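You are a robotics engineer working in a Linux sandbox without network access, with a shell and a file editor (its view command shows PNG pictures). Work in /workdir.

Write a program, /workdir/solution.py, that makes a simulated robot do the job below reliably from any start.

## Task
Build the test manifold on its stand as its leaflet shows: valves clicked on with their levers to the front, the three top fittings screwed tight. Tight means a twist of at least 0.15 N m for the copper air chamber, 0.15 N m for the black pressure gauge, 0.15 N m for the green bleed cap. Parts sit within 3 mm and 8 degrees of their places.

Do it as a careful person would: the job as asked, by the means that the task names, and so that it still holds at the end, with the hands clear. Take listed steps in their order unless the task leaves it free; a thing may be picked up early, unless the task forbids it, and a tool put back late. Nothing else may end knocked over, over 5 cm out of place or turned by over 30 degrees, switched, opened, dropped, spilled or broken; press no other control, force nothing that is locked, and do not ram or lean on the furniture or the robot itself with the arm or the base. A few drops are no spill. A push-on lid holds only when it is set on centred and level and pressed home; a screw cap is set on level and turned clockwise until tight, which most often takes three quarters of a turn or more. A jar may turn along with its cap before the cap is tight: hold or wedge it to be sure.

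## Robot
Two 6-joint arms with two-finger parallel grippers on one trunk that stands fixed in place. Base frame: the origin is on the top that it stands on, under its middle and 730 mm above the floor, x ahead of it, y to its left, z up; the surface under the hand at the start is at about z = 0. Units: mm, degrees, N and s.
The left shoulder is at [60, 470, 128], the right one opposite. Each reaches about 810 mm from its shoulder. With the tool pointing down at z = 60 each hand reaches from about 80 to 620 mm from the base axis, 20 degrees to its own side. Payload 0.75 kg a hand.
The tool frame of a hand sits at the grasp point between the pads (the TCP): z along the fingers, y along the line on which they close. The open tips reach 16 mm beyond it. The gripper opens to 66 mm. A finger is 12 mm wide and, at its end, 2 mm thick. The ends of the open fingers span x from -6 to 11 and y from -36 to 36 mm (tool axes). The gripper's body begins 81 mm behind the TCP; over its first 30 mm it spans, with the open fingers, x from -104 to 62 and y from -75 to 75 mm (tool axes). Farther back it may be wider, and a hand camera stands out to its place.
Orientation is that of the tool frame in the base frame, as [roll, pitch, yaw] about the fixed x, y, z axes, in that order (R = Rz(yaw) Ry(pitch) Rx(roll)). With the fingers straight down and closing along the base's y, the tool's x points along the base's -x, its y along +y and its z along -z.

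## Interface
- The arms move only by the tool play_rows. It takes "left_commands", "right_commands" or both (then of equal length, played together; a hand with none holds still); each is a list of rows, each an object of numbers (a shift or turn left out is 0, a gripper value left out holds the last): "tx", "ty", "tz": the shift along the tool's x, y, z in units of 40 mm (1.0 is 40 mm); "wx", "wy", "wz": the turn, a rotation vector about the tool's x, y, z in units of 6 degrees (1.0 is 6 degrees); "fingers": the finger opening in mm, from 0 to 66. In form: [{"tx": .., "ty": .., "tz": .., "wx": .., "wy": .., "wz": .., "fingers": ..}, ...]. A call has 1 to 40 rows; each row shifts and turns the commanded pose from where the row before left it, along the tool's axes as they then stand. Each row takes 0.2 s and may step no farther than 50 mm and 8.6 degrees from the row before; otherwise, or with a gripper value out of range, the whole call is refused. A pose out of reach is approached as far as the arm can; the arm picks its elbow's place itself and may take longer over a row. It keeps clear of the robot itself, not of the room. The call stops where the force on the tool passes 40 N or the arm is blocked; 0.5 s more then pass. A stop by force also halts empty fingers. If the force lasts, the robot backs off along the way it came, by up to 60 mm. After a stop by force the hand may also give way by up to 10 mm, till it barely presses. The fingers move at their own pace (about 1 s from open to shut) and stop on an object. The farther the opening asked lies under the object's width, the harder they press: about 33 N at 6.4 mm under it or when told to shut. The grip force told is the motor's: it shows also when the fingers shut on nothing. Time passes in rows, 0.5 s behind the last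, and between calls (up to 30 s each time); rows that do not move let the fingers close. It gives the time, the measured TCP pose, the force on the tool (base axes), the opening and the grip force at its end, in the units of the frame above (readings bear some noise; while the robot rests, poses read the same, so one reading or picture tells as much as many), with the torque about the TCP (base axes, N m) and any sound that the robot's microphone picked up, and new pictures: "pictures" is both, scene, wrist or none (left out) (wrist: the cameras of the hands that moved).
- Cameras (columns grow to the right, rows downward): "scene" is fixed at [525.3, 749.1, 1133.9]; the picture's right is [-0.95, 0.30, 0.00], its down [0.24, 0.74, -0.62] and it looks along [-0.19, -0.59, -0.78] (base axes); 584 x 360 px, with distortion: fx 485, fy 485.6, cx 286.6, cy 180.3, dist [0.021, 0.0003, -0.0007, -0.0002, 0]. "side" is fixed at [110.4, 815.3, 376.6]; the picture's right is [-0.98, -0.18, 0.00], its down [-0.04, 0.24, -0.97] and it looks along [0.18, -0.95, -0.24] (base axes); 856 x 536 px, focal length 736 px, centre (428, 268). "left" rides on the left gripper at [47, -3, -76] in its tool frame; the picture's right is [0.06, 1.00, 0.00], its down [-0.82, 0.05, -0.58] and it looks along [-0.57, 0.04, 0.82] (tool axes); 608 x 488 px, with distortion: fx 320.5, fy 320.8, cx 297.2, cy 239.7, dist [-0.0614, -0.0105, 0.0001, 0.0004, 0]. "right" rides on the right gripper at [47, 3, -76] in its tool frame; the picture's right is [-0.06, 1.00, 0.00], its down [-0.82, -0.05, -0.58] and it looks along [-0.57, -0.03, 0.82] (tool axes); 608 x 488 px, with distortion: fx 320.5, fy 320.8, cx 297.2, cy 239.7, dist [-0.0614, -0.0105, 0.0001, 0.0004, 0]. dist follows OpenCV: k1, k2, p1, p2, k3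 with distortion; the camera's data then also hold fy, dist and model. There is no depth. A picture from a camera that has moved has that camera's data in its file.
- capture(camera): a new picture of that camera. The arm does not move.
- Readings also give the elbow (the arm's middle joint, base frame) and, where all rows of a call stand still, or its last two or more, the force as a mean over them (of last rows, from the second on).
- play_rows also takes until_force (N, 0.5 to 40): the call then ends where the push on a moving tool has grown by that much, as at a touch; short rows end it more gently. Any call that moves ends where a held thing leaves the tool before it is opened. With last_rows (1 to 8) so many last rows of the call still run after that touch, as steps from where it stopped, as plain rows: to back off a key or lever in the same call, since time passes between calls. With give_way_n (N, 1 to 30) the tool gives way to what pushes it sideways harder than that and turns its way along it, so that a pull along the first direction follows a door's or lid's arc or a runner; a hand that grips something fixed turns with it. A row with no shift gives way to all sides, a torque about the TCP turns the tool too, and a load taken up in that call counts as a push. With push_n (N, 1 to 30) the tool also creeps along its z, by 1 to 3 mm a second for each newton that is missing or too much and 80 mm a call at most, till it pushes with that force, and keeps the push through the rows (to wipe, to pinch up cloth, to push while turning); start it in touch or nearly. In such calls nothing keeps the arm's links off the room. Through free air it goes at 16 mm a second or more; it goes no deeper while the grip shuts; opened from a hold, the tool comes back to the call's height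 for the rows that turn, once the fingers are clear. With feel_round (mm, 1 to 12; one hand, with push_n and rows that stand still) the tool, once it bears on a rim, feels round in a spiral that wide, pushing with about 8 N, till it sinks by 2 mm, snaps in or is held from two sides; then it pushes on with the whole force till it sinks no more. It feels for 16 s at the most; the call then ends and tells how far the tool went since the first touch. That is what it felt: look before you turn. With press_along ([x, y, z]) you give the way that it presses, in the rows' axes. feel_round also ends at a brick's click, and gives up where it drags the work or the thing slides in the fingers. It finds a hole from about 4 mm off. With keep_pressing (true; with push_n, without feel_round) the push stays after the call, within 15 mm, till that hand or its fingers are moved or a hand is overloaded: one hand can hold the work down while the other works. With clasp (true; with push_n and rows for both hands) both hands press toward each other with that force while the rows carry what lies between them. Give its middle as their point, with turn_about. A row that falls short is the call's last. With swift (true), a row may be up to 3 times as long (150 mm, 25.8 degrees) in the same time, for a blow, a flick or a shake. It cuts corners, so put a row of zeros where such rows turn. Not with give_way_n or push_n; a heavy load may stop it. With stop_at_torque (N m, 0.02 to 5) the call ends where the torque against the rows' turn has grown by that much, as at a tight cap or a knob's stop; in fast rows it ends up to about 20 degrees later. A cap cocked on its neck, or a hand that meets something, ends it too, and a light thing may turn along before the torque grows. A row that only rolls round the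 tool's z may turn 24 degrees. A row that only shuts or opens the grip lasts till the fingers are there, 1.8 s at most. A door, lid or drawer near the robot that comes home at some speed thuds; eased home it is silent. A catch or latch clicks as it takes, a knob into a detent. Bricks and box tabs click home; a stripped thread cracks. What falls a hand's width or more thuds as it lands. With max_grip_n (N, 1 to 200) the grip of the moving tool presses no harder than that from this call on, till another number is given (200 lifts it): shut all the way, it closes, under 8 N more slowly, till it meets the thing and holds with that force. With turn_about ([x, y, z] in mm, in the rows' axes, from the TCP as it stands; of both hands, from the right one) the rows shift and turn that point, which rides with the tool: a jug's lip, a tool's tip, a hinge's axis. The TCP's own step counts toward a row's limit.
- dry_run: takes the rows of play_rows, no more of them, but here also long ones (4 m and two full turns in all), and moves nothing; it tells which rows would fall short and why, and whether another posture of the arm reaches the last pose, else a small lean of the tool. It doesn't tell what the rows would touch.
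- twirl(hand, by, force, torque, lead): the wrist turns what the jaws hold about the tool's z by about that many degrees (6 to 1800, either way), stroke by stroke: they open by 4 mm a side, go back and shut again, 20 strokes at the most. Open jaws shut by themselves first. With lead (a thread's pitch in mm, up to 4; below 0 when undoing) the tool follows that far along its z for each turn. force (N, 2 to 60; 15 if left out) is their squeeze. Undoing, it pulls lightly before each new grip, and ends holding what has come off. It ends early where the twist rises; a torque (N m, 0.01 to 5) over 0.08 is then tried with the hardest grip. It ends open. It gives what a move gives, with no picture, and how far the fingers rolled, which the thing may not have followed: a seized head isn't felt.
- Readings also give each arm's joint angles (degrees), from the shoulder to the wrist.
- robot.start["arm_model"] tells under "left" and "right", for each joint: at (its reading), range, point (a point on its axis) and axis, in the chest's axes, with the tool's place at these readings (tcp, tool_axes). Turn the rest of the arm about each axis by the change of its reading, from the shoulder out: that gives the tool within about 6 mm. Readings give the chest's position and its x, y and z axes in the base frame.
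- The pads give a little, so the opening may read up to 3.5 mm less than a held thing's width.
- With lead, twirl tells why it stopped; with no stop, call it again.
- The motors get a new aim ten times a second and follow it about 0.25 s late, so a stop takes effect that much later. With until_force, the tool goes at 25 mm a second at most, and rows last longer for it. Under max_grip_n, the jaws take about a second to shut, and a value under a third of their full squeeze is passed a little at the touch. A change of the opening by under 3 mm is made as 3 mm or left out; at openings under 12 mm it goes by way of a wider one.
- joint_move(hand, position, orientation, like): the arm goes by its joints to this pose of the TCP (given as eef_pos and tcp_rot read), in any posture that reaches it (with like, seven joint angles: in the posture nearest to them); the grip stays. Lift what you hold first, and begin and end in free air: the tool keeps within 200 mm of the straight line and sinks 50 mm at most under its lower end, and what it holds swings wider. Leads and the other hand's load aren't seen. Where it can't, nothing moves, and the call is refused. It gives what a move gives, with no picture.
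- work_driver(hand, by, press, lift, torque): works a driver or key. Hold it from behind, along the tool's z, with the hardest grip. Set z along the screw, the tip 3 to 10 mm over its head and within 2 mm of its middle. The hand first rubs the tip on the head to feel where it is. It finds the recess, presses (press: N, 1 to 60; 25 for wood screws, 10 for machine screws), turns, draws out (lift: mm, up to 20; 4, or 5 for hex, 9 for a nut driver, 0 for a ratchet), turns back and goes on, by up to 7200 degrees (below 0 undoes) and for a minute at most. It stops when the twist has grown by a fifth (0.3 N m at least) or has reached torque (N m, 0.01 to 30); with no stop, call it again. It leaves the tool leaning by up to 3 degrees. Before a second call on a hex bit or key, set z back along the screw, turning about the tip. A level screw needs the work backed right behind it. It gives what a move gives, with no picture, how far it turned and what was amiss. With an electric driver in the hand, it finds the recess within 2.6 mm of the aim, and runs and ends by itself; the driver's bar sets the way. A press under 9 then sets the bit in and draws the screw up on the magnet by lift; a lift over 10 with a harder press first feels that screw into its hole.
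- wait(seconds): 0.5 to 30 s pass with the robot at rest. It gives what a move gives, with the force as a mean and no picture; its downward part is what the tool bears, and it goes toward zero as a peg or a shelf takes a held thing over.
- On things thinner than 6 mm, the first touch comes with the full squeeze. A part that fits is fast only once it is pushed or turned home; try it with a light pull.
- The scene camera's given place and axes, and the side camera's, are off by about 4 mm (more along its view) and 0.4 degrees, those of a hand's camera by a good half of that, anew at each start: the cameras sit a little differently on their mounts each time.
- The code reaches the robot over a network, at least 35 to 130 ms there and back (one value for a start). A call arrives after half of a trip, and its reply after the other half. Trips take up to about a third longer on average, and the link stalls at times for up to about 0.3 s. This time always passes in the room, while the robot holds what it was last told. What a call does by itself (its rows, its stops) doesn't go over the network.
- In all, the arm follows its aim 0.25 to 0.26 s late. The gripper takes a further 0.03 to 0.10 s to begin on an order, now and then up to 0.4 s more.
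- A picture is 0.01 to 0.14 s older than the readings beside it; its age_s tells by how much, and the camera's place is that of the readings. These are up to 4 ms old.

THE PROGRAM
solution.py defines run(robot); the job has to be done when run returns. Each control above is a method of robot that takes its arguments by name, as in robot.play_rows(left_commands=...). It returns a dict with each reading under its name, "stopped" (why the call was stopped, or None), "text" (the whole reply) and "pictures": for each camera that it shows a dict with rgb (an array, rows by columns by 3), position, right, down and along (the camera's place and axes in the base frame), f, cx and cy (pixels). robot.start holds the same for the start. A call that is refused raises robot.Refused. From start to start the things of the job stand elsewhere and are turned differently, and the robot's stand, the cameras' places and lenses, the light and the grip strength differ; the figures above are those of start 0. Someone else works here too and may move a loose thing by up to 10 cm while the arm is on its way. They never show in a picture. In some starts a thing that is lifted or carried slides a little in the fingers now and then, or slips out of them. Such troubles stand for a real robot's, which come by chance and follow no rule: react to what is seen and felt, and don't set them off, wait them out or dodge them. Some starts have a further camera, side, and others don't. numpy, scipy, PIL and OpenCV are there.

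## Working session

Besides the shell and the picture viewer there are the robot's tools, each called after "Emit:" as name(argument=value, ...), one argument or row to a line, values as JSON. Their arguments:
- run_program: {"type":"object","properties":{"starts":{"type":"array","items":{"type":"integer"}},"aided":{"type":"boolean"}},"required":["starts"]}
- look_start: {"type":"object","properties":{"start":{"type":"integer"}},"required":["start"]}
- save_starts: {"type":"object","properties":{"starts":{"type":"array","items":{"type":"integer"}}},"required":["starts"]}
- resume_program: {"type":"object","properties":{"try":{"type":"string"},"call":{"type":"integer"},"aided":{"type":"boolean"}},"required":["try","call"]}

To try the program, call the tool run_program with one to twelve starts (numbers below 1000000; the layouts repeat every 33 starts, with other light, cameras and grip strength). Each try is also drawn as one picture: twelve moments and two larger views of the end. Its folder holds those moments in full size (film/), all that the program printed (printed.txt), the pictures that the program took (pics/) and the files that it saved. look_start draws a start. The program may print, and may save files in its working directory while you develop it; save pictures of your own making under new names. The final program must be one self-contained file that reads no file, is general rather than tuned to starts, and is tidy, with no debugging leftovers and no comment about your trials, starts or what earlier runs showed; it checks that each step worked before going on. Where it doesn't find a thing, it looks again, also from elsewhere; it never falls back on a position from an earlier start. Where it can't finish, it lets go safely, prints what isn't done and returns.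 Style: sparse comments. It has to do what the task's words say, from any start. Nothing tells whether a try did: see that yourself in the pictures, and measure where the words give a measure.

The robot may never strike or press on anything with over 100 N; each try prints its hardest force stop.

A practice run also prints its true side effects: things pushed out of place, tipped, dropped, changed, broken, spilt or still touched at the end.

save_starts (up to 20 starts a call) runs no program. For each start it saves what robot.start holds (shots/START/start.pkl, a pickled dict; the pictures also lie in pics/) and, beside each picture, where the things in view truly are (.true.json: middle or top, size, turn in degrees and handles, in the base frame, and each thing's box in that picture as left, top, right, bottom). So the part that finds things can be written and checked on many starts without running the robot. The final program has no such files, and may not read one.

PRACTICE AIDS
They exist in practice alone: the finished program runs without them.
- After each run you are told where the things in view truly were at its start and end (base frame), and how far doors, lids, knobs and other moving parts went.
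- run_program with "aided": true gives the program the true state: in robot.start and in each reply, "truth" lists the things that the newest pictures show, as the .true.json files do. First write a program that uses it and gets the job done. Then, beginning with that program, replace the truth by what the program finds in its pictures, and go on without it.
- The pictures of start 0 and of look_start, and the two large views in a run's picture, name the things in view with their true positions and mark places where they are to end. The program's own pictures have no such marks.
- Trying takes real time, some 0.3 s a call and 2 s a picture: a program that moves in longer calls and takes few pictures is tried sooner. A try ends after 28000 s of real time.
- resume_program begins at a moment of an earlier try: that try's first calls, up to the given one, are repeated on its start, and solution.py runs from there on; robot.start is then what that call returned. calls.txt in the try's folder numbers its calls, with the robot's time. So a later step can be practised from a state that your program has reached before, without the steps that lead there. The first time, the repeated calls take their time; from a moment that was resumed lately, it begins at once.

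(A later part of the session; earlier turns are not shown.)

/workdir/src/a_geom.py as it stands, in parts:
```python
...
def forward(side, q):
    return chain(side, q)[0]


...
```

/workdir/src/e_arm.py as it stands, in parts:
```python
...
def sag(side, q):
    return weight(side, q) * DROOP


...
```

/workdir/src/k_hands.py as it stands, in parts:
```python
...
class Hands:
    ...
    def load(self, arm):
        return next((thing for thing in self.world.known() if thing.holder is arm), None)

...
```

```bash
cd /workdir; awk '/call 728/{f=1} f' runs/029_start0/log.txt | grep -v '^push' | cut -c1-230 | sed -n '60,130p'
```

```text
  pick cap 0.58 right (15.1, 10, 0, 0)
  photo 114 sight call 800 cap 1.00/64/0.5
  reply right 1409.3 right hand out of reach, approached as far as the arm can: row 4 (row 4: the arm would meet the robot's body; short by 5.0 mm and 0.0 degrees)
TROUBLE Trouble('the right arm was stopped: True') call 802 ['install', 'fetch', 'take', 'settle', 'slide', 'check']
checkpoint trouble 802 1409.3 real 2041 cpu 160
  pick cap 0.53 right (15.1, 10, 0, 0)
  photo 115 sight call 807 cap 0.98/64/0.4
  reply right 1420.6 right hand out of reach, approached as far as the arm can: row 4 (row 4: the arm would meet the robot's body; short by 6.0 mm and 0.0 degrees)
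TROUBLE Trouble('the right arm was stopped: True') call 809 ['install', 'fetch', 'take', 'settle', 'slide', 'check']
checkpoint trouble 809 1420.6 real 2050 cpu 160
  pick cap 0.5 right (15.1, 10, 0, 0)
  photo 116 sight call 814 cap 1.00/64/0.5
  reply right 1431.8 right hand out of reach, approached as far as the arm can: row 4 (row 4: the arm would meet the robot's body; short by 5.0 mm and 0.0 degrees)
TROUBLE Trouble('the right arm was stopped: True') call 816 ['install', 'fetch', 'take', 'settle', 'slide', 'check']
checkpoint trouble 816 1431.8 real 2059 cpu 161
  pick cap 0.58 right (15.1, 10, 0, 0)
  photo 117 sight call 821 cap 0.98/63/0.5
  reply right 1443.0 right hand out of reach, approached as far as the arm can: row 3 (row 3: the arm would meet the robot's body; short by 6.0 mm and 0.0 degrees)
TROUBLE Trouble('the right arm was stopped: True') call 823 ['install', 'fetch', 'take', 'settle', 'slide', 'check']
checkpoint trouble 823 1443.0 real 2068 cpu 162
  pick cap 0.53 right (15.1, 10, 0, 0)
  photo 118 sight call 828 cap 1.00/64/0.4
  reply right 1454.2 right hand out of reach, approached as far as the arm can: row 3 (row 3: the arm would meet the robot's body; short by 4.0 mm and 0.0 degrees)
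TROUBLE Trouble('the right arm was stopped: True') call 830 ['install', 'fetch', 'take', 'settle', 'slide', 'check']
checkpoint trouble 830 1454.2 real 2076 cpu 163
  pick cap 0.64 right (15.1, 10, 0, 0)
  photo 119 sight call 835 cap 0.98/62/0.4
  reply right 1465.5 right hand out of reach, approached as far as the arm can: row 4 (row 4: the arm would meet the robot's body; short by 5.0 mm and 0.0 degrees)
TROUBLE Trouble('the right arm was stopped: True') call 837 ['install', 'fetch', 'take', 'settle', 'slide', 'check']
checkpoint trouble 837 1465.5 real 2085 cpu 164
STOPPED the right arm was stopped: True
END [('cap', -80.0, 226.3), ('gauge', 0, 231.3), ('chamber', 80.0, 250.8)] calls 841 real 2090 cpu 164
```

```bash
cd /workdir; cat src/a_geom.py | sed -n '60,170p'; grep -h -A2 "robot's body" runs/*/log.txt | grep reply | cut -c1-200 | wc -l; grep -l "robot's body" runs/*/log.txt; python - <<'E'
import pickle
c=pickle.load(open('/workdir/runs/029_start0/calls.pkl','rb'))
for n,name,o,r in c:
    if 783<=n<=788: print(n,r['right_eef_pos'],r['right_tcp_rot'],r['right_joint angles'],r['right_elbow'])
E
```

```text
def inv(T):
    return frame(T[:3, :3].T, -T[:3, :3].T @ T[:3, 3])


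def apply(T, X):
    return np.asarray(X, float) @ T[:3, :3].T + T[:3, 3]


def shifted(T, d):
    return frame(T[:3, :3], T[:3, 3] + d)


def turned(T, w, about):
    """T turned by the rotation vector w (base axes) about a point."""
    R = rotv(w)
    return frame(R, about - R @ about) @ T


def angle(a, b):
    return math.degrees(math.atan2(norm(np.cross(a, b)), float(np.dot(a, b))))


def swing(a, b):
    """The least rotation vector that takes direction a to b."""
    c = np.cross(a, b)
    if norm(c) < 1e-9:
        c = np.cross(a, EX if abs(unit(a)[0]) < 0.9 else EY)
    return unit(c) * angle(a, b)


def wrap(a, period=360.0):
    return (a + period / 2) % period - period / 2


def apart(A, B):
    return norm(A[:3, 3] - B[:3, 3]), norm(logr(A[:3, :3].T @ B[:3, :3]))


def between(A, B, s):
    R = A[:3, :3] @ rotv(s * logr(A[:3, :3].T @ B[:3, :3]))
    return frame(R, A[:3, 3] + s * (B[:3, 3] - A[:3, 3]))


# ---------------------------------------------------------------- kinematics

SHOULDER = {'left': vec(60, 470, 128), 'right': vec(60, -470, 128)}
SENSE = {'left': vec(-1, 1, 1, -1, 1, -1), 'right': np.ones(6)}
UPPER, FOREARM, HAND = vec(59.5, 0, 300), 300.0, 199.8
Q_LOW, Q_HIGH = vec(-175, -104, 16, -175, -105, -175), vec(175, 70, 178, 175, 126, 175)


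def chain(side, q):
    """The tool's frame, and each joint's axis and a point on it."""
    R1 = rz(q[0])
    R2 = R1 @ ry(q[1])
    R3 = R2 @ ry(q[2])
    R4 = R3 @ rz(q[3])
    R5 = R4 @ ry(q[4])
    base = SHOULDER[side]
    elbow = base + R2 @ UPPER
    wrist = elbow + FOREARM * R3[:, 2]
    axes = np.array([EZ, R1[:, 1], R1[:, 1], R3[:, 2], R4[:, 1], R5[:, 2]])
    points = np.array([base, base, elbow, wrist, wrist, wrist])
    return frame(R5 @ rz(q[5]), wrist + HAND * R5[:, 2]), axes, points


def forward(side, q):
    return chain(side, q)[0]


def jacobian(side, q):
    """Shift (mm) and turn (rad) of the tool per radian of each joint."""
    T, axes, points = chain(side, q)
    return np.vstack([np.cross(axes, T[:3, 3] - points).T, axes.T])


def inverse(side, T, near=None):
    """Joint angles for a pose, or None. Without near, the wrist is bent downward."""
    R = T[:3, :3]
    w = T[:3, 3] - HAND * R[:, 2] - SHOULDER[side]
    r, upper = math.hypot(w[0], w[1]), math.hypot(UPPER[0], UPPER[2])
    c = (r * r + w[2] ** 2 - upper ** 2 - FOREARM ** 2) / (2 * upper * FOREARM)
    if abs(c) > 1:
        return None
    bend, offset = math.acos(c), math.atan2(UPPER[0], UPPER[2])
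    lean = math.atan2(r, w[2]) - math.atan2(FOREARM * math.sin(bend), upper + FOREARM * c)
    q = [math.degrees(a) for a in (math.atan2(w[1], w[0]), lean - offset, bend + offset)]
    M = (rz(q[0]) @ ry(q[1] + q[2])).T @ R
    wrist = np.degrees([math.atan2(M[1, 2], M[0, 2]), math.acos(min(1.0, max(-1.0, M[2, 2]))),
                        math.atan2(M[2, 1], -M[2, 0])])
    if near is not None:
        flipped = vec(wrap(wrist[0] + 180), -wrist[1], wrap(wrist[2] + 180))
        if np.abs(wrap(flipped - near[3:])).sum() < np.abs(wrap(wrist - near[3:])).sum():
            wrist = flipped
    return np.concatenate([q, wrist])


def slack(q):
    """Degrees left to the nearest joint limit."""
    return -1.0 if q is None else float(min((q - Q_LOW).min(), (Q_HIGH - q).min()))

8
runs/029_start0/log.txt
783 [354.4, -82.9, 269.8] [-178.5, 13.1, -90.0] [49.7, 19.6, 0.0, 56.1, 7.3, 93.2, -39.1] [161.0, -349.9, 390.9]
784 [183.5, -369.6, 85.7] [176.6, 1.6, -178.3] [36.7, -35.7, 0.0, 149.6, 2.1, 62.9, 34.1] [-41.1, -545.9, 406.0]
785 [183.5, -369.6, 85.7] [176.6, 1.6, -178.3] [36.7, -35.7, 0.0, 149.6, 2.1, 62.9, 34.1] [-41.1, -545.9, 406.0]
786 [184.9, -371.9, 63.0] [176.5, 1.8, -178.5] [35.8, -33.0, 0.0, 153.0, 2.3, 56.6, 33.0] [-32.0, -536.0, 412.1]
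787 [184.6, -372.9, 50.9] [176.5, 2.0, -178.4] [35.5, -31.4, 0.0, 154.7, 2.3, 53.1, 32.5] [-25.9, -531.0, 415.1]
788 [184.4, -373.0, 50.7] [176.5, 1.9, -178.4] [35.5, -31.4, 0.0, 154.8, 2.3, 53.1, 32.5] [-25.9, -531.0, 415.1]
```

View /workdir/runs/029_start0/film.png

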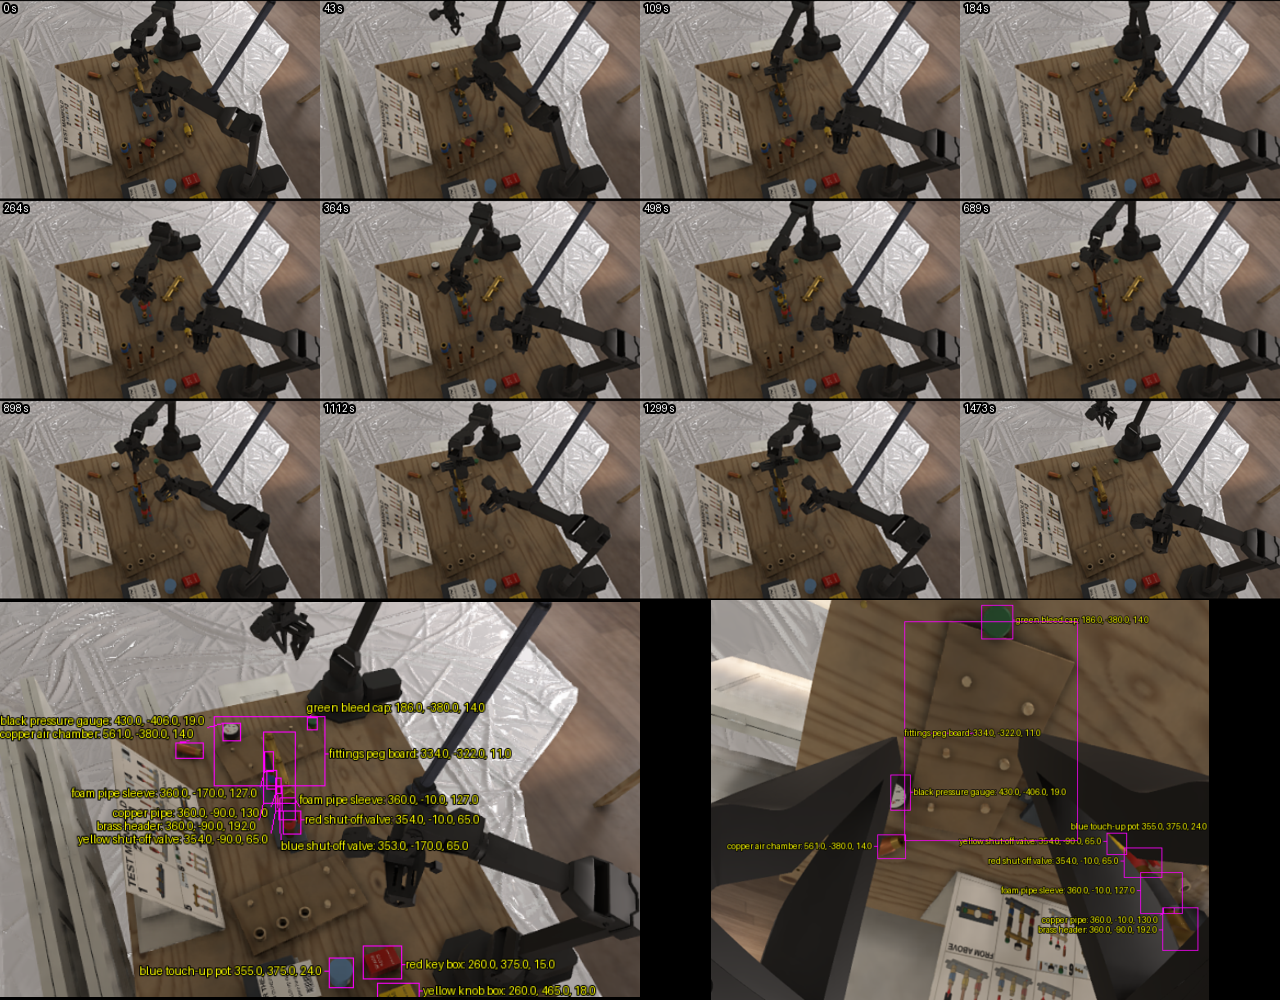

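```bash
cd /workdir; cat src/g_map.py; sed -n '1,75p' src/b_shapes.py | grep -n "def \|class "; grep -n "def clearance" -A28 src/b_shapes.py
```

```text
# ---------------------------------------------------------------- the table

CELL = 8.0
GRID = np.stack(np.meshgrid(np.arange(-40, 800, CELL), np.arange(-700, 600, CELL), [0], indexing='ij'), -1)[:, :, 0]
LEVELS = np.arange(6, 90, CELL)
ARM_BASE = Shape().rod(0, 40, 102, HIDDEN).rod(40, 135, 78, HIDDEN).done()
FIXTURES = [(Shape().rod(0, 30, 58, HIDDEN).rod(30, 1200, 45, HIDDEN).done(), frame(None, (-20, 0, 0)))] + [
    (ARM_BASE, frame(None, p * (1, 1, 0))) for p in SHOULDER.values()]
LEAFLET = solid([[(x, y, z) for x, z in ((-4, 0), (-4, 6), (186, 270), (215, 270), (215, 0)) for y in (-214, 214)]])


def carve(photos):
    """Which levels over each cell hide the wood from all sides, and how often the cell is seen."""
    X = (GRID[:, :, None] + np.outer(LEVELS, EZ)).astype(np.float32)
    seen, wood = np.zeros((2,) + X.shape[:3])
    for photo in photos:
        cells = photo.cells_at(apply(inv(photo.pose), X), photo.map)
        seen += cells != BLANK
        wood += EVIDENCE[cells, WOOD] > 0.1
    return (wood < 0.5 + 0.25 * seen) & (seen > 0), seen[..., 0]


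def find_leaflet(photos):
    """The pose of the leaflet's foot, from the white that it shows over the table."""
    white, seen = np.zeros((2,) + GRID.shape[:2], np.float32)
    for photo in photos:
        cells = photo.cells_at(apply(inv(photo.pose), GRID), photo.map)
        white, seen = white + np.maximum(EVIDENCE[cells, WHITE], 0), seen + (cells != BLANK)
    white = np.minimum(1, 2 * white / (seen + 0.3)).astype(np.float32)
    best = (0.4, None)
    around = np.stack(np.meshgrid(*[np.arange(-32, 33) * CELL] * 2, [0], indexing='ij'), -1)[:, :, 0]
    for yaw in range(-30, 31, 2):
        x, y = np.moveaxis(around @ rz(yaw), -1, 0)[:2]
        sheet = np.clip(x / CELL + 0.5, 0, 1) * (x < 60) * (np.abs(y) < 210)
        border = (x > -30) * (x < 60) * (np.abs(y) < 240) - sheet
        match = cv2.filter2D(white, -1, sheet / sheet.sum() - border / border.sum(), borderType=cv2.BORDER_CONSTANT)
        match[(GRID[..., 0] < 350) | (np.abs(GRID[..., 1]) > 400)] = 0
        if match.max() > best[0]:
            best = match.max(), frame(rz(yaw), GRID.reshape(-1, 3)[match.argmax()])
    trace('leaflet', *best)
    return best[1]


def cells_near(solids, margin, heights=(5, 20, 40)):
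    return clearance(solids, GRID[:, :, None] + np.outer(heights, EZ), limit=margin + 1.0) < margin


def patches(mask):
    labels, count = ndimage.label(mask)
    return [labels == k + 1 for k in range(count)]


def ground_of(mask):
    """Points at the heights on which a part may rest."""
    return np.vstack([GRID[mask], GRID[mask] + 12 * EZ])


class Relief:
    """Other things on the table, as a field of distances."""

    middle, radius = vec(380, -50, 0), 800.0

    def __init__(self, heights):
        filled = heights[..., None] > np.arange(-CELL, 180, CELL) * (heights[..., None] > 0)
        filled[0, 0, 0] = True
        self.field = ndimage.distance_transform_edt(~filled, CELL)[..., 1:] - CELL

    def distance(self, X):
        return ndimage.map_coordinates(self.field, (X - GRID[0, 0]).T / CELL, order=1, mode='nearest')


class Table:
    """A map of the table top: where parts can lie, and what else stands there."""

    def __init__(self, photos, stand):
        filled, seen = carve(photos)
        filled[..., :2] = filled[..., :3].any(2, keepdims=True)
        self.heights = filled.cumprod(2).sum(2) * CELL
        leaflet = find_leaflet(photos)
        self.fixtures = FIXTURES + ([] if leaflet is None else [(LEAFLET, leaflet)])
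        self.on_stand = cells_near([(stand.kind.shape, stand.pose)], 16)
        bulky = ndimage.binary_opening((self.heights > 0) & ~self.on_stand, np.ones((9, 9)))
        beyond = cells_near(self.fixtures, 4)
        for patch in patches(bulky):
            beyond |= patch * (patch[[0, -1]].any() or patch[:, [0, -1]].any())
        self.heights[ndimage.binary_dilation(beyond, np.ones((5, 5)))] = 0
        self.open = ~bulky & ~beyond
        self.sure = self.open & (seen > 1)
        self.solids = self.fixtures

    def account_for(self, solids):
        """Takes what is known off the map; the rest is kept clear of."""
        self.heights[cells_near(solids, 26, (5, 20, 40, 70))] = 0
        self.heights[~ndimage.binary_opening(self.heights > 0, np.ones((2, 2)))] = 0
        self.solids = self.fixtures + [(Relief(self.heights), np.eye(4))]

    def unexplained(self):
        """The middles of the small patches that no known thing accounts for."""
        return [GRID[patch].mean(0) for patch in patches(self.heights > 0) if patch.sum() < 90]
7:def corners(x, y, z):
11:def skin(points, step):
22:class Shape:
25:    def __init__(self):
28:    def lathe(self, profile, paint, at=(0, 0, 0), axis=EZ):
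35:    def rod(self, z0, z1, r, paint, at=(0, 0, 0), axis=EZ):
38:    def disc(self, z, r, paint, at=(0, 0, 0), axis=EZ):
41:    def block(self, points, paint):
45:    def done(self):
155:def clearance(solids, X, radii=0.0, limit=30.0):
156-    """The least gap between balls (..., n, 3) and (shape, pose) pairs, up to a limit."""
157-    flat = X.reshape(-1, 3)
158-    radii = np.broadcast_to(radii, X.shape[:-1]).ravel()
159-    gaps = np.full(len(flat), limit)
160-    low, high, squares = flat.min(0), flat.max(0), (flat * flat).sum(1)
161-    for shape, T in solids:
162-        middle = apply(T, shape.middle)
163-        if norm(middle - np.clip(middle, low, high)) < shape.radius + limit + 45:
164-            i = np.flatnonzero(squares - 2 * flat @ middle + middle @ middle < (shape.radius + limit + radii) ** 2)
165-            if len(i):
166-                gaps[i] = np.minimum(gaps[i], shape.distance((flat[i] - T[:3, 3]) @ T[:3, :3]) - radii[i])
167-    return gaps.reshape(X.shape[:-1]).min(-1)
```

```bash
cd /workdir; grep -v '^  push' runs/029_start8/log.txt | cut -c1-200 | sed -n '1,60p'
```

```text
  mount left 0.91
  mount right 0.98
  leaflet 0.8807212 [ 560. -164.]
  best header 0.86/0.92 [ 202.71 -200.71   31.18] [0. 0. 1.]
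  best red 0.91/0.64 [387.25  42.54  46.69] [0.01 0.01 1.  ]
  best yellow 0.91/0.70 [265.6   71.52  46.83] [-0.  0.  1.]
  best blue 0.84/0.71 [481.63  46.73  27.69] [-0.09  1.    0.  ]
  best chamber 0.89/0.94 [ 367.95 -373.41   12.25] [1.   0.08 0.03]
  best gauge 0.77/0.88 [ 475.12 -417.22   29.67] [ 0.01 -0.01  1.  ]
  best cap 0.94/0.84 [ 171.49 -258.2    14.83] [-0.04 -0.03  1.  ]
  best sleeve 1 0.89/0.83 [318.21 -45.2   16.22] [-0.19  0.98 -0.01]
  best sleeve 2 0.97/0.80 [197.44 -44.    27.1 ] [0.   0.01 1.  ]
lost [] stand [ 360.99 -194.54]
checkpoint survey 36 69.8 real 392 cpu 70
  spot chamber [ 152.  -124.    13.5] 95.3
  pick chamber 2.77 right (13.1, 16, -90, 3.5)
  photo 1 sight call 39 cap 0.79/16/0.5 sleeve1 0.87/53/0.6 sleeve2 1.00/19/0.4 blue 0.81/72/0.3 red 0.97/122/0.7 sleeve1 0.93/33/0.6 chamber* 0.83/100/1.8
  grip chamber 26.2 25.8 33.4
  photo 2 load call 49 chamber 0.91/83/2.2
  onward 0.02 None [-13.34   0.21  18.24] [ 1.   -0.07 -0.  ]
  photo 3 load call 51 stand 0.76/144/2.0 chamber 0.94/84/0.7
  photo 4 sight call 59 stand 0.85/194/1.3 chamber 0.93/89/0.5
  pick red 0.35 right (13.3, 25, -15, 0, 14)
  photo 5 sight call 61 red 0.92/135/1.6
TROUBLE Trouble('the right hand met something') call 68 ['install', 'fetch', 'take', 'settle']
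checkpoint trouble 68 169.6 real 491 cpu 86
  pick red 0.35 right (13.3, 25, -15, 0, 14)
  photo 6 sight call 73 red 0.93/133/0.9
TROUBLE Trouble('the right hand met something') call 79 ['install', 'fetch', 'take', 'settle']
checkpoint trouble 79 193.4 real 506 cpu 87
  pick red 0.35 right (13.3, 25, -15, 0, 14)
  photo 7 sight call 84 red 0.92/134/0.3
  grip red 26.6 25.4 32.5
  photo 8 load call 94 red 0.98/101/2.2
  onward 0.26 None [ 0.39  0.49 32.27] [-0.23 -0.09 -0.97]
checkpoint hover 95 225.3 real 533 cpu 87
  peck (0, 0)
  photo 9 load call 98 stand 0.87/164/1.2 red 0.98/99/0.3
  photo 10 load call 110 stand 0.86/163/0.6 red 0.97/97/0.2
  entered 11.19 [0.16 0.04]
  reply right 254.6 heard: snap
  photo 11 sight call 122 stand 0.90/154/0.9 red 0.94/122/1.0
  error red 1.09 1.8 1.51
checkpoint step1 122 261.6 real 579 cpu 88
  pick yellow 0.35 right (13.3, 25, -15, 0, 14)
  photo 12 sight call 124 yellow 0.92/132/1.5
TROUBLE Trouble('the right hand met something') call 132 ['install', 'fetch', 'take', 'settle']
checkpoint trouble 132 286.5 real 596 cpu 90
  pick yellow 0.38 right (13.3, -25, 0, 0, 12)
  photo 13 sight call 137 yellow 0.94/114/1.7
TROUBLE Trouble('the right hand met something') call 139 ['install', 'fetch', 'take', 'settle']
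checkpoint trouble 139 300.7 real 606 cpu 91
  pick yellow 0.33 right (13.3, -25, 0, 0, 12)
  photo 14 sight call 144 yellow 0.94/113/0.7
TROUBLE Trouble('the right hand met something') call 145 ['install', 'fetch', 'take', 'settle']
checkpoint trouble 145 309.0 real 612 cpu 91
  pick yellow 0.3 right (13.3, -25, 0, 0, 12)
  photo 15 sight call 150 yellow 0.97/116/0.5
  grip yellow 26.6 26.6 32.7
  photo 16 load call 161 yellow 0.82/104/0.7
```

```bash
cd /workdir; python - <<'E'
import pickle
c=pickle.load(open('/workdir/runs/029_start8/calls.pkl','rb'))
for n,name,o,r in c:
    if 60<=n<=68 or 73<=n<=79 or 84<=n<=92 or 124<=n<=145: print(n,r['right_eef_pos'],r['right_tcp_rot'],r['right_joint angles'],r['right_ft_force'],r['right_finger_gap'])
E
```

```text
60 [369.6, 36.7, 135.5] [177.4, 12.0, -164.9] [60.8, 47.4, 0.0, 34.2, -6.7, 88.2, 45.1] [0.0, -1.4, -1.9] 38.6
61 [369.6, 36.7, 135.6] [177.4, 12.0, -164.9] [60.8, 47.4, 0.0, 34.2, -6.7, 88.2, 45.1] [-0.9, -1.6, -0.2] 38.6
62 [374.3, 40.7, 113.8] [177.0, 12.1, -165.2] [60.6, 48.4, 0.0, 36.7, -6.5, 84.4, 45.4] [-2.9, -3.9, -1.0] 38.6
63 [375.2, 42.3, 109.3] [177.1, 12.0, -165.0] [60.6, 49.2, 0.0, 36.0, -6.5, 84.4, 45.3] [1.1, 2.2, 0.4] 38.6
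64 [375.0, 39.9, 110.3] [177.2, 12.2, -165.0] [60.5, 48.2, 0.0, 37.6, -6.7, 83.7, 45.4] [1.1, 2.0, 0.7] 38.6
65 [383.0, 42.1, 82.1] [177.0, 12.0, -165.6] [59.9, 50.1, 0.0, 39.5, -6.5, 79.9, 45.7] [1.8, 3.3, -0.2] 38.6
66 [382.5, 42.5, 81.4] [177.3, 12.1, -165.3] [60.0, 50.3, 0.0, 39.1, -6.7, 80.2, 45.5] [-0.7, -2.0, -1.0] 38.6
67 [385.6, 44.1, 90.0] [176.2, 12.9, -165.5] [59.7, 49.9, 0.0, 38.4, -6.5, 80.0, 45.3] [0.5, -0.1, 0.6] 38.6
68 [381.8, 41.7, 78.2] [177.6, 11.6, -165.6] [60.0, 50.8, 0.0, 38.7, -6.6, 80.7, 45.8] [-0.1, -1.3, 0.1] 38.6
73 [368.7, 40.0, 134.4] [177.1, 12.0, -164.9] [61.0, 48.0, 0.0, 33.3, -6.5, 88.2, 45.2] [1.5, 2.5, 1.1] 38.6
74 [376.7, 40.3, 109.5] [177.2, 12.3, -164.9] [60.4, 48.6, 0.0, 37.1, -6.7, 83.7, 45.1] [2.8, 4.8, 0.7] 38.6
75 [374.6, 40.9, 116.0] [177.1, 12.2, -165.2] [60.6, 48.5, 0.0, 36.1, -6.7, 84.8, 45.4] [-0.1, -0.8, -0.2] 38.6
76 [375.1, 41.4, 112.4] [177.2, 12.3, -164.7] [60.6, 48.6, 0.0, 36.5, -6.7, 84.3, 45.0] [-0.2, -0.7, 0.1] 38.6
77 [381.6, 41.4, 80.0] [177.0, 12.2, -165.4] [60.0, 49.5, 0.0, 40.9, -6.6, 78.9, 45.7] [-1.1, -2.1, -0.6] 38.6
78 [382.4, 44.6, 81.0] [177.2, 12.4, -165.0] [60.1, 50.6, 0.0, 38.7, -6.8, 80.0, 45.3] [2.4, 4.9, 0.6] 38.6
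79 [384.2, 45.1, 92.1] [176.3, 12.8, -165.4] [59.9, 50.1, 0.0, 37.8, -6.5, 80.6, 45.3] [2.6, 2.2, 1.0] 38.6
84 [369.5, 38.8, 136.6] [177.2, 12.4, -164.7] [61.0, 47.5, 0.0, 33.8, -6.8, 88.0, 44.9] [2.0, 4.4, 2.0] 38.6
85 [373.3, 39.4, 113.8] [177.1, 12.2, -164.8] [60.6, 47.7, 0.0, 37.9, -6.6, 83.8, 45.2] [-2.8, -4.1, -0.1] 38.6
86 [375.1, 41.3, 110.5] [177.1, 12.1, -165.0] [60.5, 48.8, 0.0, 36.5, -6.6, 84.3, 45.2] [-2.6, -2.7, -0.8] 38.6
87 [381.7, 43.4, 77.2] [177.3, 11.9, -165.2] [60.0, 50.6, 0.0, 39.3, -6.5, 79.7, 45.5] [0.7, 2.7, -1.0] 38.6
88 [383.9, 43.0, 86.4] [176.6, 12.7, -165.2] [59.9, 49.5, 0.0, 39.8, -6.7, 79.4, 45.3] [0.3, 1.6, -0.3] 38.6
89 [382.9, 43.6, 87.8] [176.8, 12.4, -165.7] [60.0, 50.3, 0.0, 38.1, -6.7, 80.7, 45.8] [-2.0, -3.8, -0.7] 38.6
90 [382.8, 43.9, 82.2] [176.9, 12.4, -165.0] [60.0, 50.2, 0.0, 39.2, -6.6, 79.6, 45.2] [1.9, 3.3, -0.5] 38.6
91 [382.6, 43.7, 82.2] [177.0, 12.3, -165.0] [60.0, 50.2, 0.0, 39.3, -6.6, 79.7, 45.2] [2.1, 4.5, 1.1] 25.4
92 [382.6, 43.7, 82.3] [177.0, 12.3, -165.0] [60.0, 50.2, 0.0, 39.3, -6.6, 79.7, 45.2] [1.7, 4.4, -0.3] 25.4
124 [248.1, 68.2, 137.0] [178.0, 11.1, -165.4] [73.7, 41.8, 0.0, 44.2, -8.4, 86.6, 58.8] [-0.9, -3.3, -0.3] 38.6
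125 [256.5, 67.9, 110.0] [177.3, 11.9, -165.7] [72.9, 41.2, 0.0, 50.6, -8.8, 79.8, 59.3] [1.7, 2.9, 0.8] 38.6
126 [252.2, 65.4, 111.4] [178.5, 11.2, -165.3] [73.3, 41.5, 0.0, 49.6, -8.8, 81.8, 59.1] [-2.4, -3.1, -1.7] 38.6
127 [252.9, 70.2, 114.2] [177.2, 11.7, -165.3] [73.3, 41.5, 0.0, 49.2, -8.6, 80.8, 59.0] [-1.8, -1.1, -0.9] 38.6
128 [253.6, 69.2, 111.1] [177.5, 11.9, -165.4] [73.3, 41.5, 0.0, 49.8, -8.9, 80.5, 59.2] [0.4, 3.4, -0.1] 38.6
129 [260.6, 70.1, 87.1] [177.8, 11.5, -165.7] [72.6, 43.2, 0.0, 51.3, -8.7, 77.7, 59.2] [-1.0, -3.6, 0.3] 38.6
130 [260.8, 71.4, 86.0] [177.4, 11.7, -165.5] [72.6, 43.2, 0.0, 51.6, -8.7, 77.0, 59.1] [0.4, 0.5, -1.1] 38.6
131 [260.8, 69.9, 76.9] [178.1, 11.5, -165.7] [72.6, 43.7, 0.0, 52.2, -8.9, 76.5, 59.5] [-0.3, 2.9, 0.4] 38.6
132 [261.0, 70.0, 88.0] [177.7, 11.6, -165.3] [72.5, 43.0, 0.0, 51.5, -8.7, 77.5, 58.9] [-1.4, -3.9, -0.8] 38.6
133 [261.0, 70.6, 88.2] [177.5, 11.6, -165.3] [72.5, 43.0, 0.0, 51.5, -8.7, 77.4, 58.9] [-1.5, -1.8, -1.0] 38.6
134 [261.1, 70.7, 88.4] [177.5, 11.7, -165.3] [72.5, 43.0, 0.0, 51.4, -8.7, 77.4, 58.9] [-1.0, -2.3, 0.4] 38.6
135 [247.4, 67.2, 143.9] [176.8, 11.8, -165.1] [73.7, 39.9, 0.0, 46.5, -8.4, 84.7, 58.6] [-0.3, 0.4, 0.0] 38.6
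136 [264.4, 70.1, 89.1] [180.0, -3.9, 165.6] [67.9, 56.1, 0.0, 25.8, 3.9, 98.6, 82.8] [1.2, 2.6, 1.1] 38.6
137 [264.3, 70.1, 89.0] [180.0, -3.9, 165.6] [67.9, 56.1, 0.0, 25.8, 3.9, 98.6, 82.8] [2.0, 4.8, 0.8] 38.6
138 [262.1, 72.7, 61.1] [179.9, -3.9, 165.8] [68.2, 55.4, 0.0, 32.5, 4.0, 92.5, 82.5] [1.3, 3.4, -0.1] 38.6
139 [262.7, 72.9, 76.5] [179.2, -3.8, 165.9] [68.2, 54.8, 0.0, 30.7, 3.9, 94.2, 82.6] [-1.6, -5.0, -1.2] 38.6
140 [262.7, 73.0, 76.6] [179.2, -3.8, 165.9] [68.2, 54.8, 0.0, 30.7, 3.9, 94.2, 82.6] [-1.9, -4.4, -0.7] 38.6
141 [262.7, 73.1, 76.6] [179.2, -3.8, 165.9] [68.2, 54.8, 0.0, 30.6, 3.9, 94.2, 82.6] [-2.2, -4.7, -0.2] 38.6
142 [263.1, 72.4, 102.3] [179.0, -3.7, 166.3] [68.2, 56.6, 0.0, 22.2, 3.9, 100.7, 82.6] [-2.1, -5.7, -0.3] 38.6
143 [262.4, 71.7, 92.4] [179.7, -3.8, 166.2] [68.2, 56.3, 0.0, 24.8, 3.9, 99.1, 82.6] [-1.5, -5.4, -2.1] 38.6
144 [262.4, 71.8, 92.2] [179.7, -3.8, 166.2] [68.2, 56.4, 0.0, 24.7, 3.9, 99.2, 82.6] [-1.9, -5.2, -0.5] 38.6
145 [261.7, 71.7, 58.1] [179.8, -4.0, 165.4] [68.2, 54.8, 0.0, 34.3, 4.0, 91.3, 82.8] [-0.6, -0.7, -0.3] 38.6
```

```bash
cd /workdir; ls dev
```

```text
arm.pkl
armfit.py
armfit2.py
cal.pkl
cal2.pkl
calib.py
common.py
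dimfit.py
dims.json
err0.py
exp_act.py
exp_aim.py
exp_cal.py
exp_feel.py
exp_fing.py
exp_head.py
exp_ik.py
exp_screw.py
exp_screw2.py
exp_screw3.py
exp_seat.py
exp_slv.py
exp_stiff.py
exp_survey.py
fing.py
fing2.py
gt0.pkl
gt12.pkl
gt13.pkl
gt14.pkl
gt19.pkl
gt22.pkl
gt24.pkl
gt26.pkl
gt27.pkl
gt31.pkl
gt4.pkl
gt7.pkl
harness.py
kin0.py
l1.txt
l2.txt
lab0.npy
lab12.npy
lab13.npy
lab14.npy
lab19.npy
lab22.npy
lab24.npy
lab26.npy
lab27.npy
lab31.npy
lab4.npy
lab7.npy
label.py
last.sh
lib.py
mk.sh
mos.py
parts_dims.py
replay.py
sfm.py
sfm10.pkl
stiff.py
stiff2.py
sub.py
survey_design.py
t.py
t10.py
t11.py
t12.py
t13.py
t2.py
t3.py
t4.py
t5.py
t6.py
t7.py
t8.py
t9.py
train.py
```

```bash
cd /workdir; sed -n '60,66p' runs/029_start8/calls.txt | cut -c1-300; cat dev/exp_aim.py | head -50; ls runs | tr '\n' ' '
```

```text
60 148.4 s play_rows
61 149.2 s play_rows
62 151.3 s play_rows
63 154.7 s play_rows
64 157.6 s play_rows
65 160.2 s play_rows
66 163.5 s play_rows

def run(robot):
    robot=Rec(robot);w=World(robot);out=[];rng=np.random.default_rng(0)
    arm=w.right
    for P in [frame(rz(50)@ry(-30)@DOWN,(370,60,190)),frame(DOWN,(357,-107,300)),frame(DOWN,(330,-200,170)),frame(rz(40)@DOWN,(230,-380,170)),frame(rz(-20)@ry(-20)@DOWN,(480,-330,200))]:
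        q=arm.joints_for(P)
        if q is None: log('no',P);continue
        arm.play([q]*3)
        for k in range(26):
            q=arm.joints_for(shifted(P,rng.normal(0,1,3)*(2 if k%2 else 7)))
            if q is None: continue
            q0=arm.q;aims=arm.aims_for([q])
            r=arm.send(aims*4)
            out.append(('move',q0,q,arm.aim,arm.q,arm.force,arm.torque,r['right_ft_force'],'right_mean force' in r))
            if k%3==0:
                r=arm.send([arm.aim-arm.lag]*4);arm.lag=np.zeros(6)
                out.append(('ease',q0,q,arm.aim,arm.q,arm.force,arm.torque,r['right_ft_force'],'right_mean force' in r))
        out.append(None)
    log(r['text'])
    pickle.dump(out,open('aim.pkl','wb'))
003_start0 004_start22 005_start10 005_start23 005_start28 006_start23 007_start23 008_start10 009_start0 009_start12 009_start13 009_start14 009_start19 009_start22 009_start24 009_start26 009_start27 009_start31 009_start4 009_start7 010_start14 010_start4 011_start4 012_start4 013_start4 014_start4 015_start4 016_start4 017_start4 018_start4 019_start4 020_start4 021_start4 022_start4 023_start4 024_start4 025_start4 026_start4 027_start0 027_start4 028_start0 028_start4 029_start0 029_start1 029_start13 029_start2 029_start3 029_start5 029_start6 029_start7 029_start8 029_start9 
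```

```bash
cd /workdir; ls runs/*/aim.pkl; cd dev; cat > a1.py <<'E'
from lib import *
import pickle
for f in _g.glob('/workdir/runs/*/aim.pkl') if False else __import__('glob').glob('/workdir/runs/*/aim.pkl'):
    out=pickle.load(open(f,'rb'));print(f)
    for o in out:
        if o is None: print();continue
        k,q0,q,aim,got,F,M,_,_=o
        d=forward('right',got+sag('right',got))[:3,3]-forward('right',aim)[:3,3]
        if k=='move': print(k,np.round(q-q0,1),np.round(got-q,2),np.round(forward('right',got)[:3,3]-forward('right',q)[:3,3],1))
E
OMP_NUM_THREADS=1 python a1.py | head -60
```

```text
runs/028_start0/aim.pkl
runs/028_start4/aim.pkl
/workdir/runs/028_start0/aim.pkl
move [-0.3  0.3 -1.   0.1  0.6 -0.4] [-0.42  0.17 -0.04  0.38 -0.2  -0.42] [ 3.2 -0.9 -1.3]
move [ 0.4 -0.4  1.2 -0.4 -0.8  0.5] [-0.33  0.49 -0.1   0.07 -0.1  -0.19] [ 3.4 -0.7 -4.4]
move [-0.1  2.6 -4.3  0.2  1.3 -0.4] [-0.27  0.11  0.17 -0.   -0.39 -0.03] [ 2.9 -0.7 -1.8]
move [ 1.  -3.7  5.  -0.5 -1.2  1. ] [-0.36  1.32 -0.7   0.03  0.19 -0.27] [ 4.5  0.4 -9.6]
move [ 1.7 -3.1  5.2 -0.9 -2.7  2.2] [-0.2   0.94 -0.11 -0.05 -0.   -0.23] [ 2.5 -0.1 -9.2]
move [-1.3  1.1 -4.8  1.   2.8 -1.8] [-0.35 -0.16  0.8  -0.03 -0.74  0.03] [ 3.2 -2.  -2.6]
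move [ 0.4  2.9 -5.5  0.1  2.7 -0.3] [-0.31  0.09  0.17 -0.03 -0.35  0.03] [ 3.3 -1.1 -1.5]
move [-0.1 -2.4  3.3  0.1 -0.7  0. ] [-0.23  0.54  0.48 -0.03 -0.5  -0.09] [ 2.5 -0.6 -8.2]
move [-0.   0.4 -0.9  0.1 -0.  -0.1] [-0.13 -0.01  0.35 -0.05 -0.54  0.03] [ 1.6 -0.2 -1.4]
move [ 0.8 -1.4  1.  -0.3  0.7  0.7] [-0.27  1.01 -0.3  -0.15 -0.18 -0.19] [ 4.   0.4 -8.4]
move [ 0.7 -1.7  1.7 -0.2 -0.5  0.8] [-0.14  1.07 -0.47 -0.13  0.25 -0.09] [ 2.5  0.5 -8.5]
move [-0.6  0.5 -2.6  0.6  1.1 -0.9] [-0.24 -0.15  0.74  0.02 -0.69 -0.07] [ 2.  -1.2 -2.3]
move [ 0.7 -0.8  0.1 -0.3  0.9  0.6] [-0.25  0.95 -0.32 -0.18  0.02 -0.08] [ 3.7  0.  -7.9]
move [-0.6 -0.4 -0.3  0.6  0.4 -0.8] [-0.2   0.18 -0.14 -0.11 -0.02  0.06] [ 2.4 -0.7 -0.9]
move [ 0.   2.8 -4.8  0.3  2.  -0.5] [-0.05  0.06  0.45 -0.21 -0.46  0.26] [ 1.2 -0.3 -2.9]
move [ 0.9 -2.1  2.8 -0.3 -0.6  0.8] [-0.09  0.82  0.13 -0.31 -0.38  0.15] [ 2.4  0.6 -9. ]
move [-0.9  2.9 -6.4  1.   3.  -1.5] [-0.39  0.21 -0.    0.32 -0.17 -0.09] [ 3.1 -1.  -2.1]
move [ 1.3 -4.9  8.5 -1.  -3.5  1.6] [ 0.01  1.09 -0.28 -0.25 -0.25  0.02] [ 1.8  2.  -9.2]
move [ 0.8 -1.2  0.2 -0.2  0.6  0.8] [-0.06  0.72  0.46 -0.28 -0.6   0.12] [ 1.8  0.5 -9.7]
move [-1.2 -0.6  0.3  1.  -0.3 -1.5] [-0.24  0.64  0.02 -0.11 -0.33 -0.01] [ 3.2 -0.  -6.4]
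move [ 0.4 -2.4  0.4  0.1  1.7 -0. ] [-0.27  0.87 -0.09 -0.12 -0.35  0.07] [ 3.9  0.5 -8. ]
move [ 0.5  1.3 -1.2 -0.1 -0.5  0.3] [-0.19  0.67 -0.96  0.11  0.47 -0.15] [ 2.4  0.7 -1.4]
move [-0.5  3.6 -7.5  0.5  4.  -1. ] [-0.19 -0.31  0.99  0.08 -0.9  -0.05] [ 1.5 -0.8 -1.9]
move [ 1.2 -4.5  8.  -0.8 -3.2  1.6] [-0.07  1.08 -0.49 -0.04  0.14 -0.16] [ 1.7  1.4 -8.4]
move [-1.3 -0.3 -3.   0.9  2.4 -1.6] [-0.31  0.04 -0.52  0.25  0.22 -0.23] [ 2.5 -0.8  2.6]
move [ 1.4 -1.   3.8 -0.9 -2.3  1.8] [-0.02  0.77 -0.09 -0.1   0.17  0.  ] [ 0.7  0.2 -7.8]

move [ 0.3 -0.9  2.1  0.  -1.1  0.3] [ 0.06  0.77  0.01 -0.01 -0.14 -0.15] [ 1.4  2.4 -6.3]
move [ 1.1  0.6 -3.9  0.   2.6  1.3] [-0.    0.35 -0.19 -0.09 -0.22 -0.05] [ 1.4  1.4 -2. ]
move [-1.6  1.  -2.1  0.1  1.1 -1.5] [ 0.01 -0.3   1.07 -0.02 -0.92  0.2 ] [ 0.9  1.1 -2.4]
move [ 1.4  1.9 -2.3  0.   0.5  1.2] [ 0.03  0.14  0.49 -0.02 -0.77  0.02] [ 1.5  2.3 -3.4]
move [-0.9 -3.2  4.1  0.  -0.7 -0.9] [-0.02  0.49  0.42  0.08 -0.21  0.12] [ 1.1  1.5 -6. ]
move [-0.6 -4.1  8.4 -0.1 -5.  -0.7] [-0.13  0.83  0.01  0.07 -0.14  0.  ] [ 2.4  1.6 -6.8]
move [ 0.9  2.5 -8.4 -0.1  5.1  0.8] [ 0.02  0.37 -0.21  0.02 -0.02  0.13] [ 0.7  1.2 -2.1]
move [-0.8 -2.   2.2 -0.  -0.4 -1. ] [ 0.03  1.3  -0.95 -0.17  0.3   0.14] [ 2.7  2.7 -6.2]
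move [ 0.6 -0.8  1.1  0.2 -1.   0.5] [-0.09  0.83 -0.53  0.05  0.12  0.13] [ 2.1  1.6 -4.3]
move [ 1.7 -4.   7.  -0.1 -3.3  1.5] [-0.09  0.82 -0.17  0.08 -0.09  0.04] [ 2.2  2.  -5.8]
move [-1.7  3.6 -8.6 -0.1  4.4 -1.8] [-0.18  0.63 -0.94 -0.15  0.47  0.25] [ 2.2 -0.3 -0.9]
move [-0.7  2.8 -7.6  0.1  4.6 -1.1] [-0.01  0.28 -0.02  0.18 -4.96  0.2 ] [11.3 14.2 -1.5]
move [ 0.9 -2.4  5.8 -0.1  2.3  0.6] [ 0.    0.41  0.57 -0.04 -0.62 -0.02] [ 1.9  2.2 -5.9]
move [-0.1  4.  -8.6  0.   4.2 -0. ] [ 0.06 -0.98  2.36 -0.12 -6.62 -0.02] [11.9 14.7 -1.1]
move [ 0.3 -7.  13.   0.1 -0.7  0.3] [-0.07  0.79 -0.54 -0.05 -0.03  0.01] [ 2.5  1.9 -4. ]
move [ 0.9 -2.5  3.7  0.1 -1.7  0.9] [-0.19  1.03 -0.75 -0.08  0.3  -0.13] [ 3.2  1.1 -4.8]
move [-0.9  0.8 -3.5  0.1  2.1 -0.9] [-0.13 -0.03  0.45 -0.02 -0.56  0.06] [ 1.8  0.4 -1.8]
move [ 0.1  4.4 -8.8  0.   4.5 -0.1] [-0.05  1.14 -1.86 -0.05 -2.54 -0.02] [ 9.  10.1 -0.9]
move [ 2.3 -5.3  9.4  0.1 -0.9  2.3] [-0.01  0.3   0.4   0.04 -0.42 -0.09] [ 1.2  1.6 -4.3]
move [-2.3  1.7 -3.6 -0.   1.6 -2.2] [-0.24  0.96 -1.56 -0.    0.6  -0.04] [ 2.9  0.4 -0.9]
move [-0.1 -5.7 12.7  0.  -6.8 -0.3] [ 0.12  0.96 -0.47 -0.01  0.16  0.22] [ 1.   2.7 -5.6]
move [ 0.2  2.2 -8.3  0.   5.5  0.1] [-0.13  0.43 -0.34 -0.   -0.09 -0.03] [ 2.   0.8 -2. ]
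move [ 0.5 -2.3  5.3  0.  -3.1  0.4] [-0.04  1.18 -0.92 -0.07  0.46  0.02] [ 2.2  1.8 -5.4]
move [-0.1 -0.4 -1.5  0.1  1.3 -0.2] [ 0.11  0.05 -0.04 -0.09 -0.07  0.16] [-0.2  0.7 -0.2]

move [-0.5 -0.1  1.3 -0.1 -1.5 -0.5] [-0.07 -0.02  0.15 -0.    0.02  0.03] [-0.2 -0.9 -0.6]
move [ 1.  -0.9 -0.5  0.1  1.3  0.9] [-0.28 -0.05  0.26 -0.14 -0.07 -0.25] [ 1.  -2.3 -1. ]
move [-0.1 -0.6 -2.1  0.1  2.5 -0.1] [-0.08  0.09  0.08 -0.07 -0.1  -0.07] [ 0.6 -0.4 -1. ]
move [-0.1  1.1  1.4  0.1 -2.6 -0.1] [-0.25  0.04 -0.17 -0.07  0.19 -0.23] [ 1.4 -1.3  0.6]
move [-0.3  2.  -4.6  0.1  2.8 -0.3] [-0.14 -0.12  0.13 -0.14 -0.16 -0.12] [ 1.  -1.1  0.1]
move [ 0.9 -1.8  3.7  0.1 -1.7  0.8] [-0.34  0.28 -0.17 -0.14  0.18 -0.32] [ 2.2 -1.7 -0.9]
move [-0.4  0.3  1.6  0.1 -2.2 -0.4] [-0.08 -0.24  0.35 -0.14 -0.25 -0.05] [ 0.1 -1.3 -0.2]Traceback (most recent call last):
  File "/workdir/dev/a1.py", line 9, in <module>
    if k=='move': print(k,np.round(q-q0,1),np.round(got-q,2),np.round(forward('right',got)[:3,3]-forward('right',q)[:3,3],1))
                  ~~~~~^^^^^^^^^^^^^^^^^^^^^^^^^^^^^^^^^^^^^^^^^^^^^^^^^^^^^^^^^^^^^^^^^^^^^^^^^^^^^^^^^^^^^^^^^^^^^^^^^^^^^^
BrokenPipeError: [Errno 32] Broken pipe
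```

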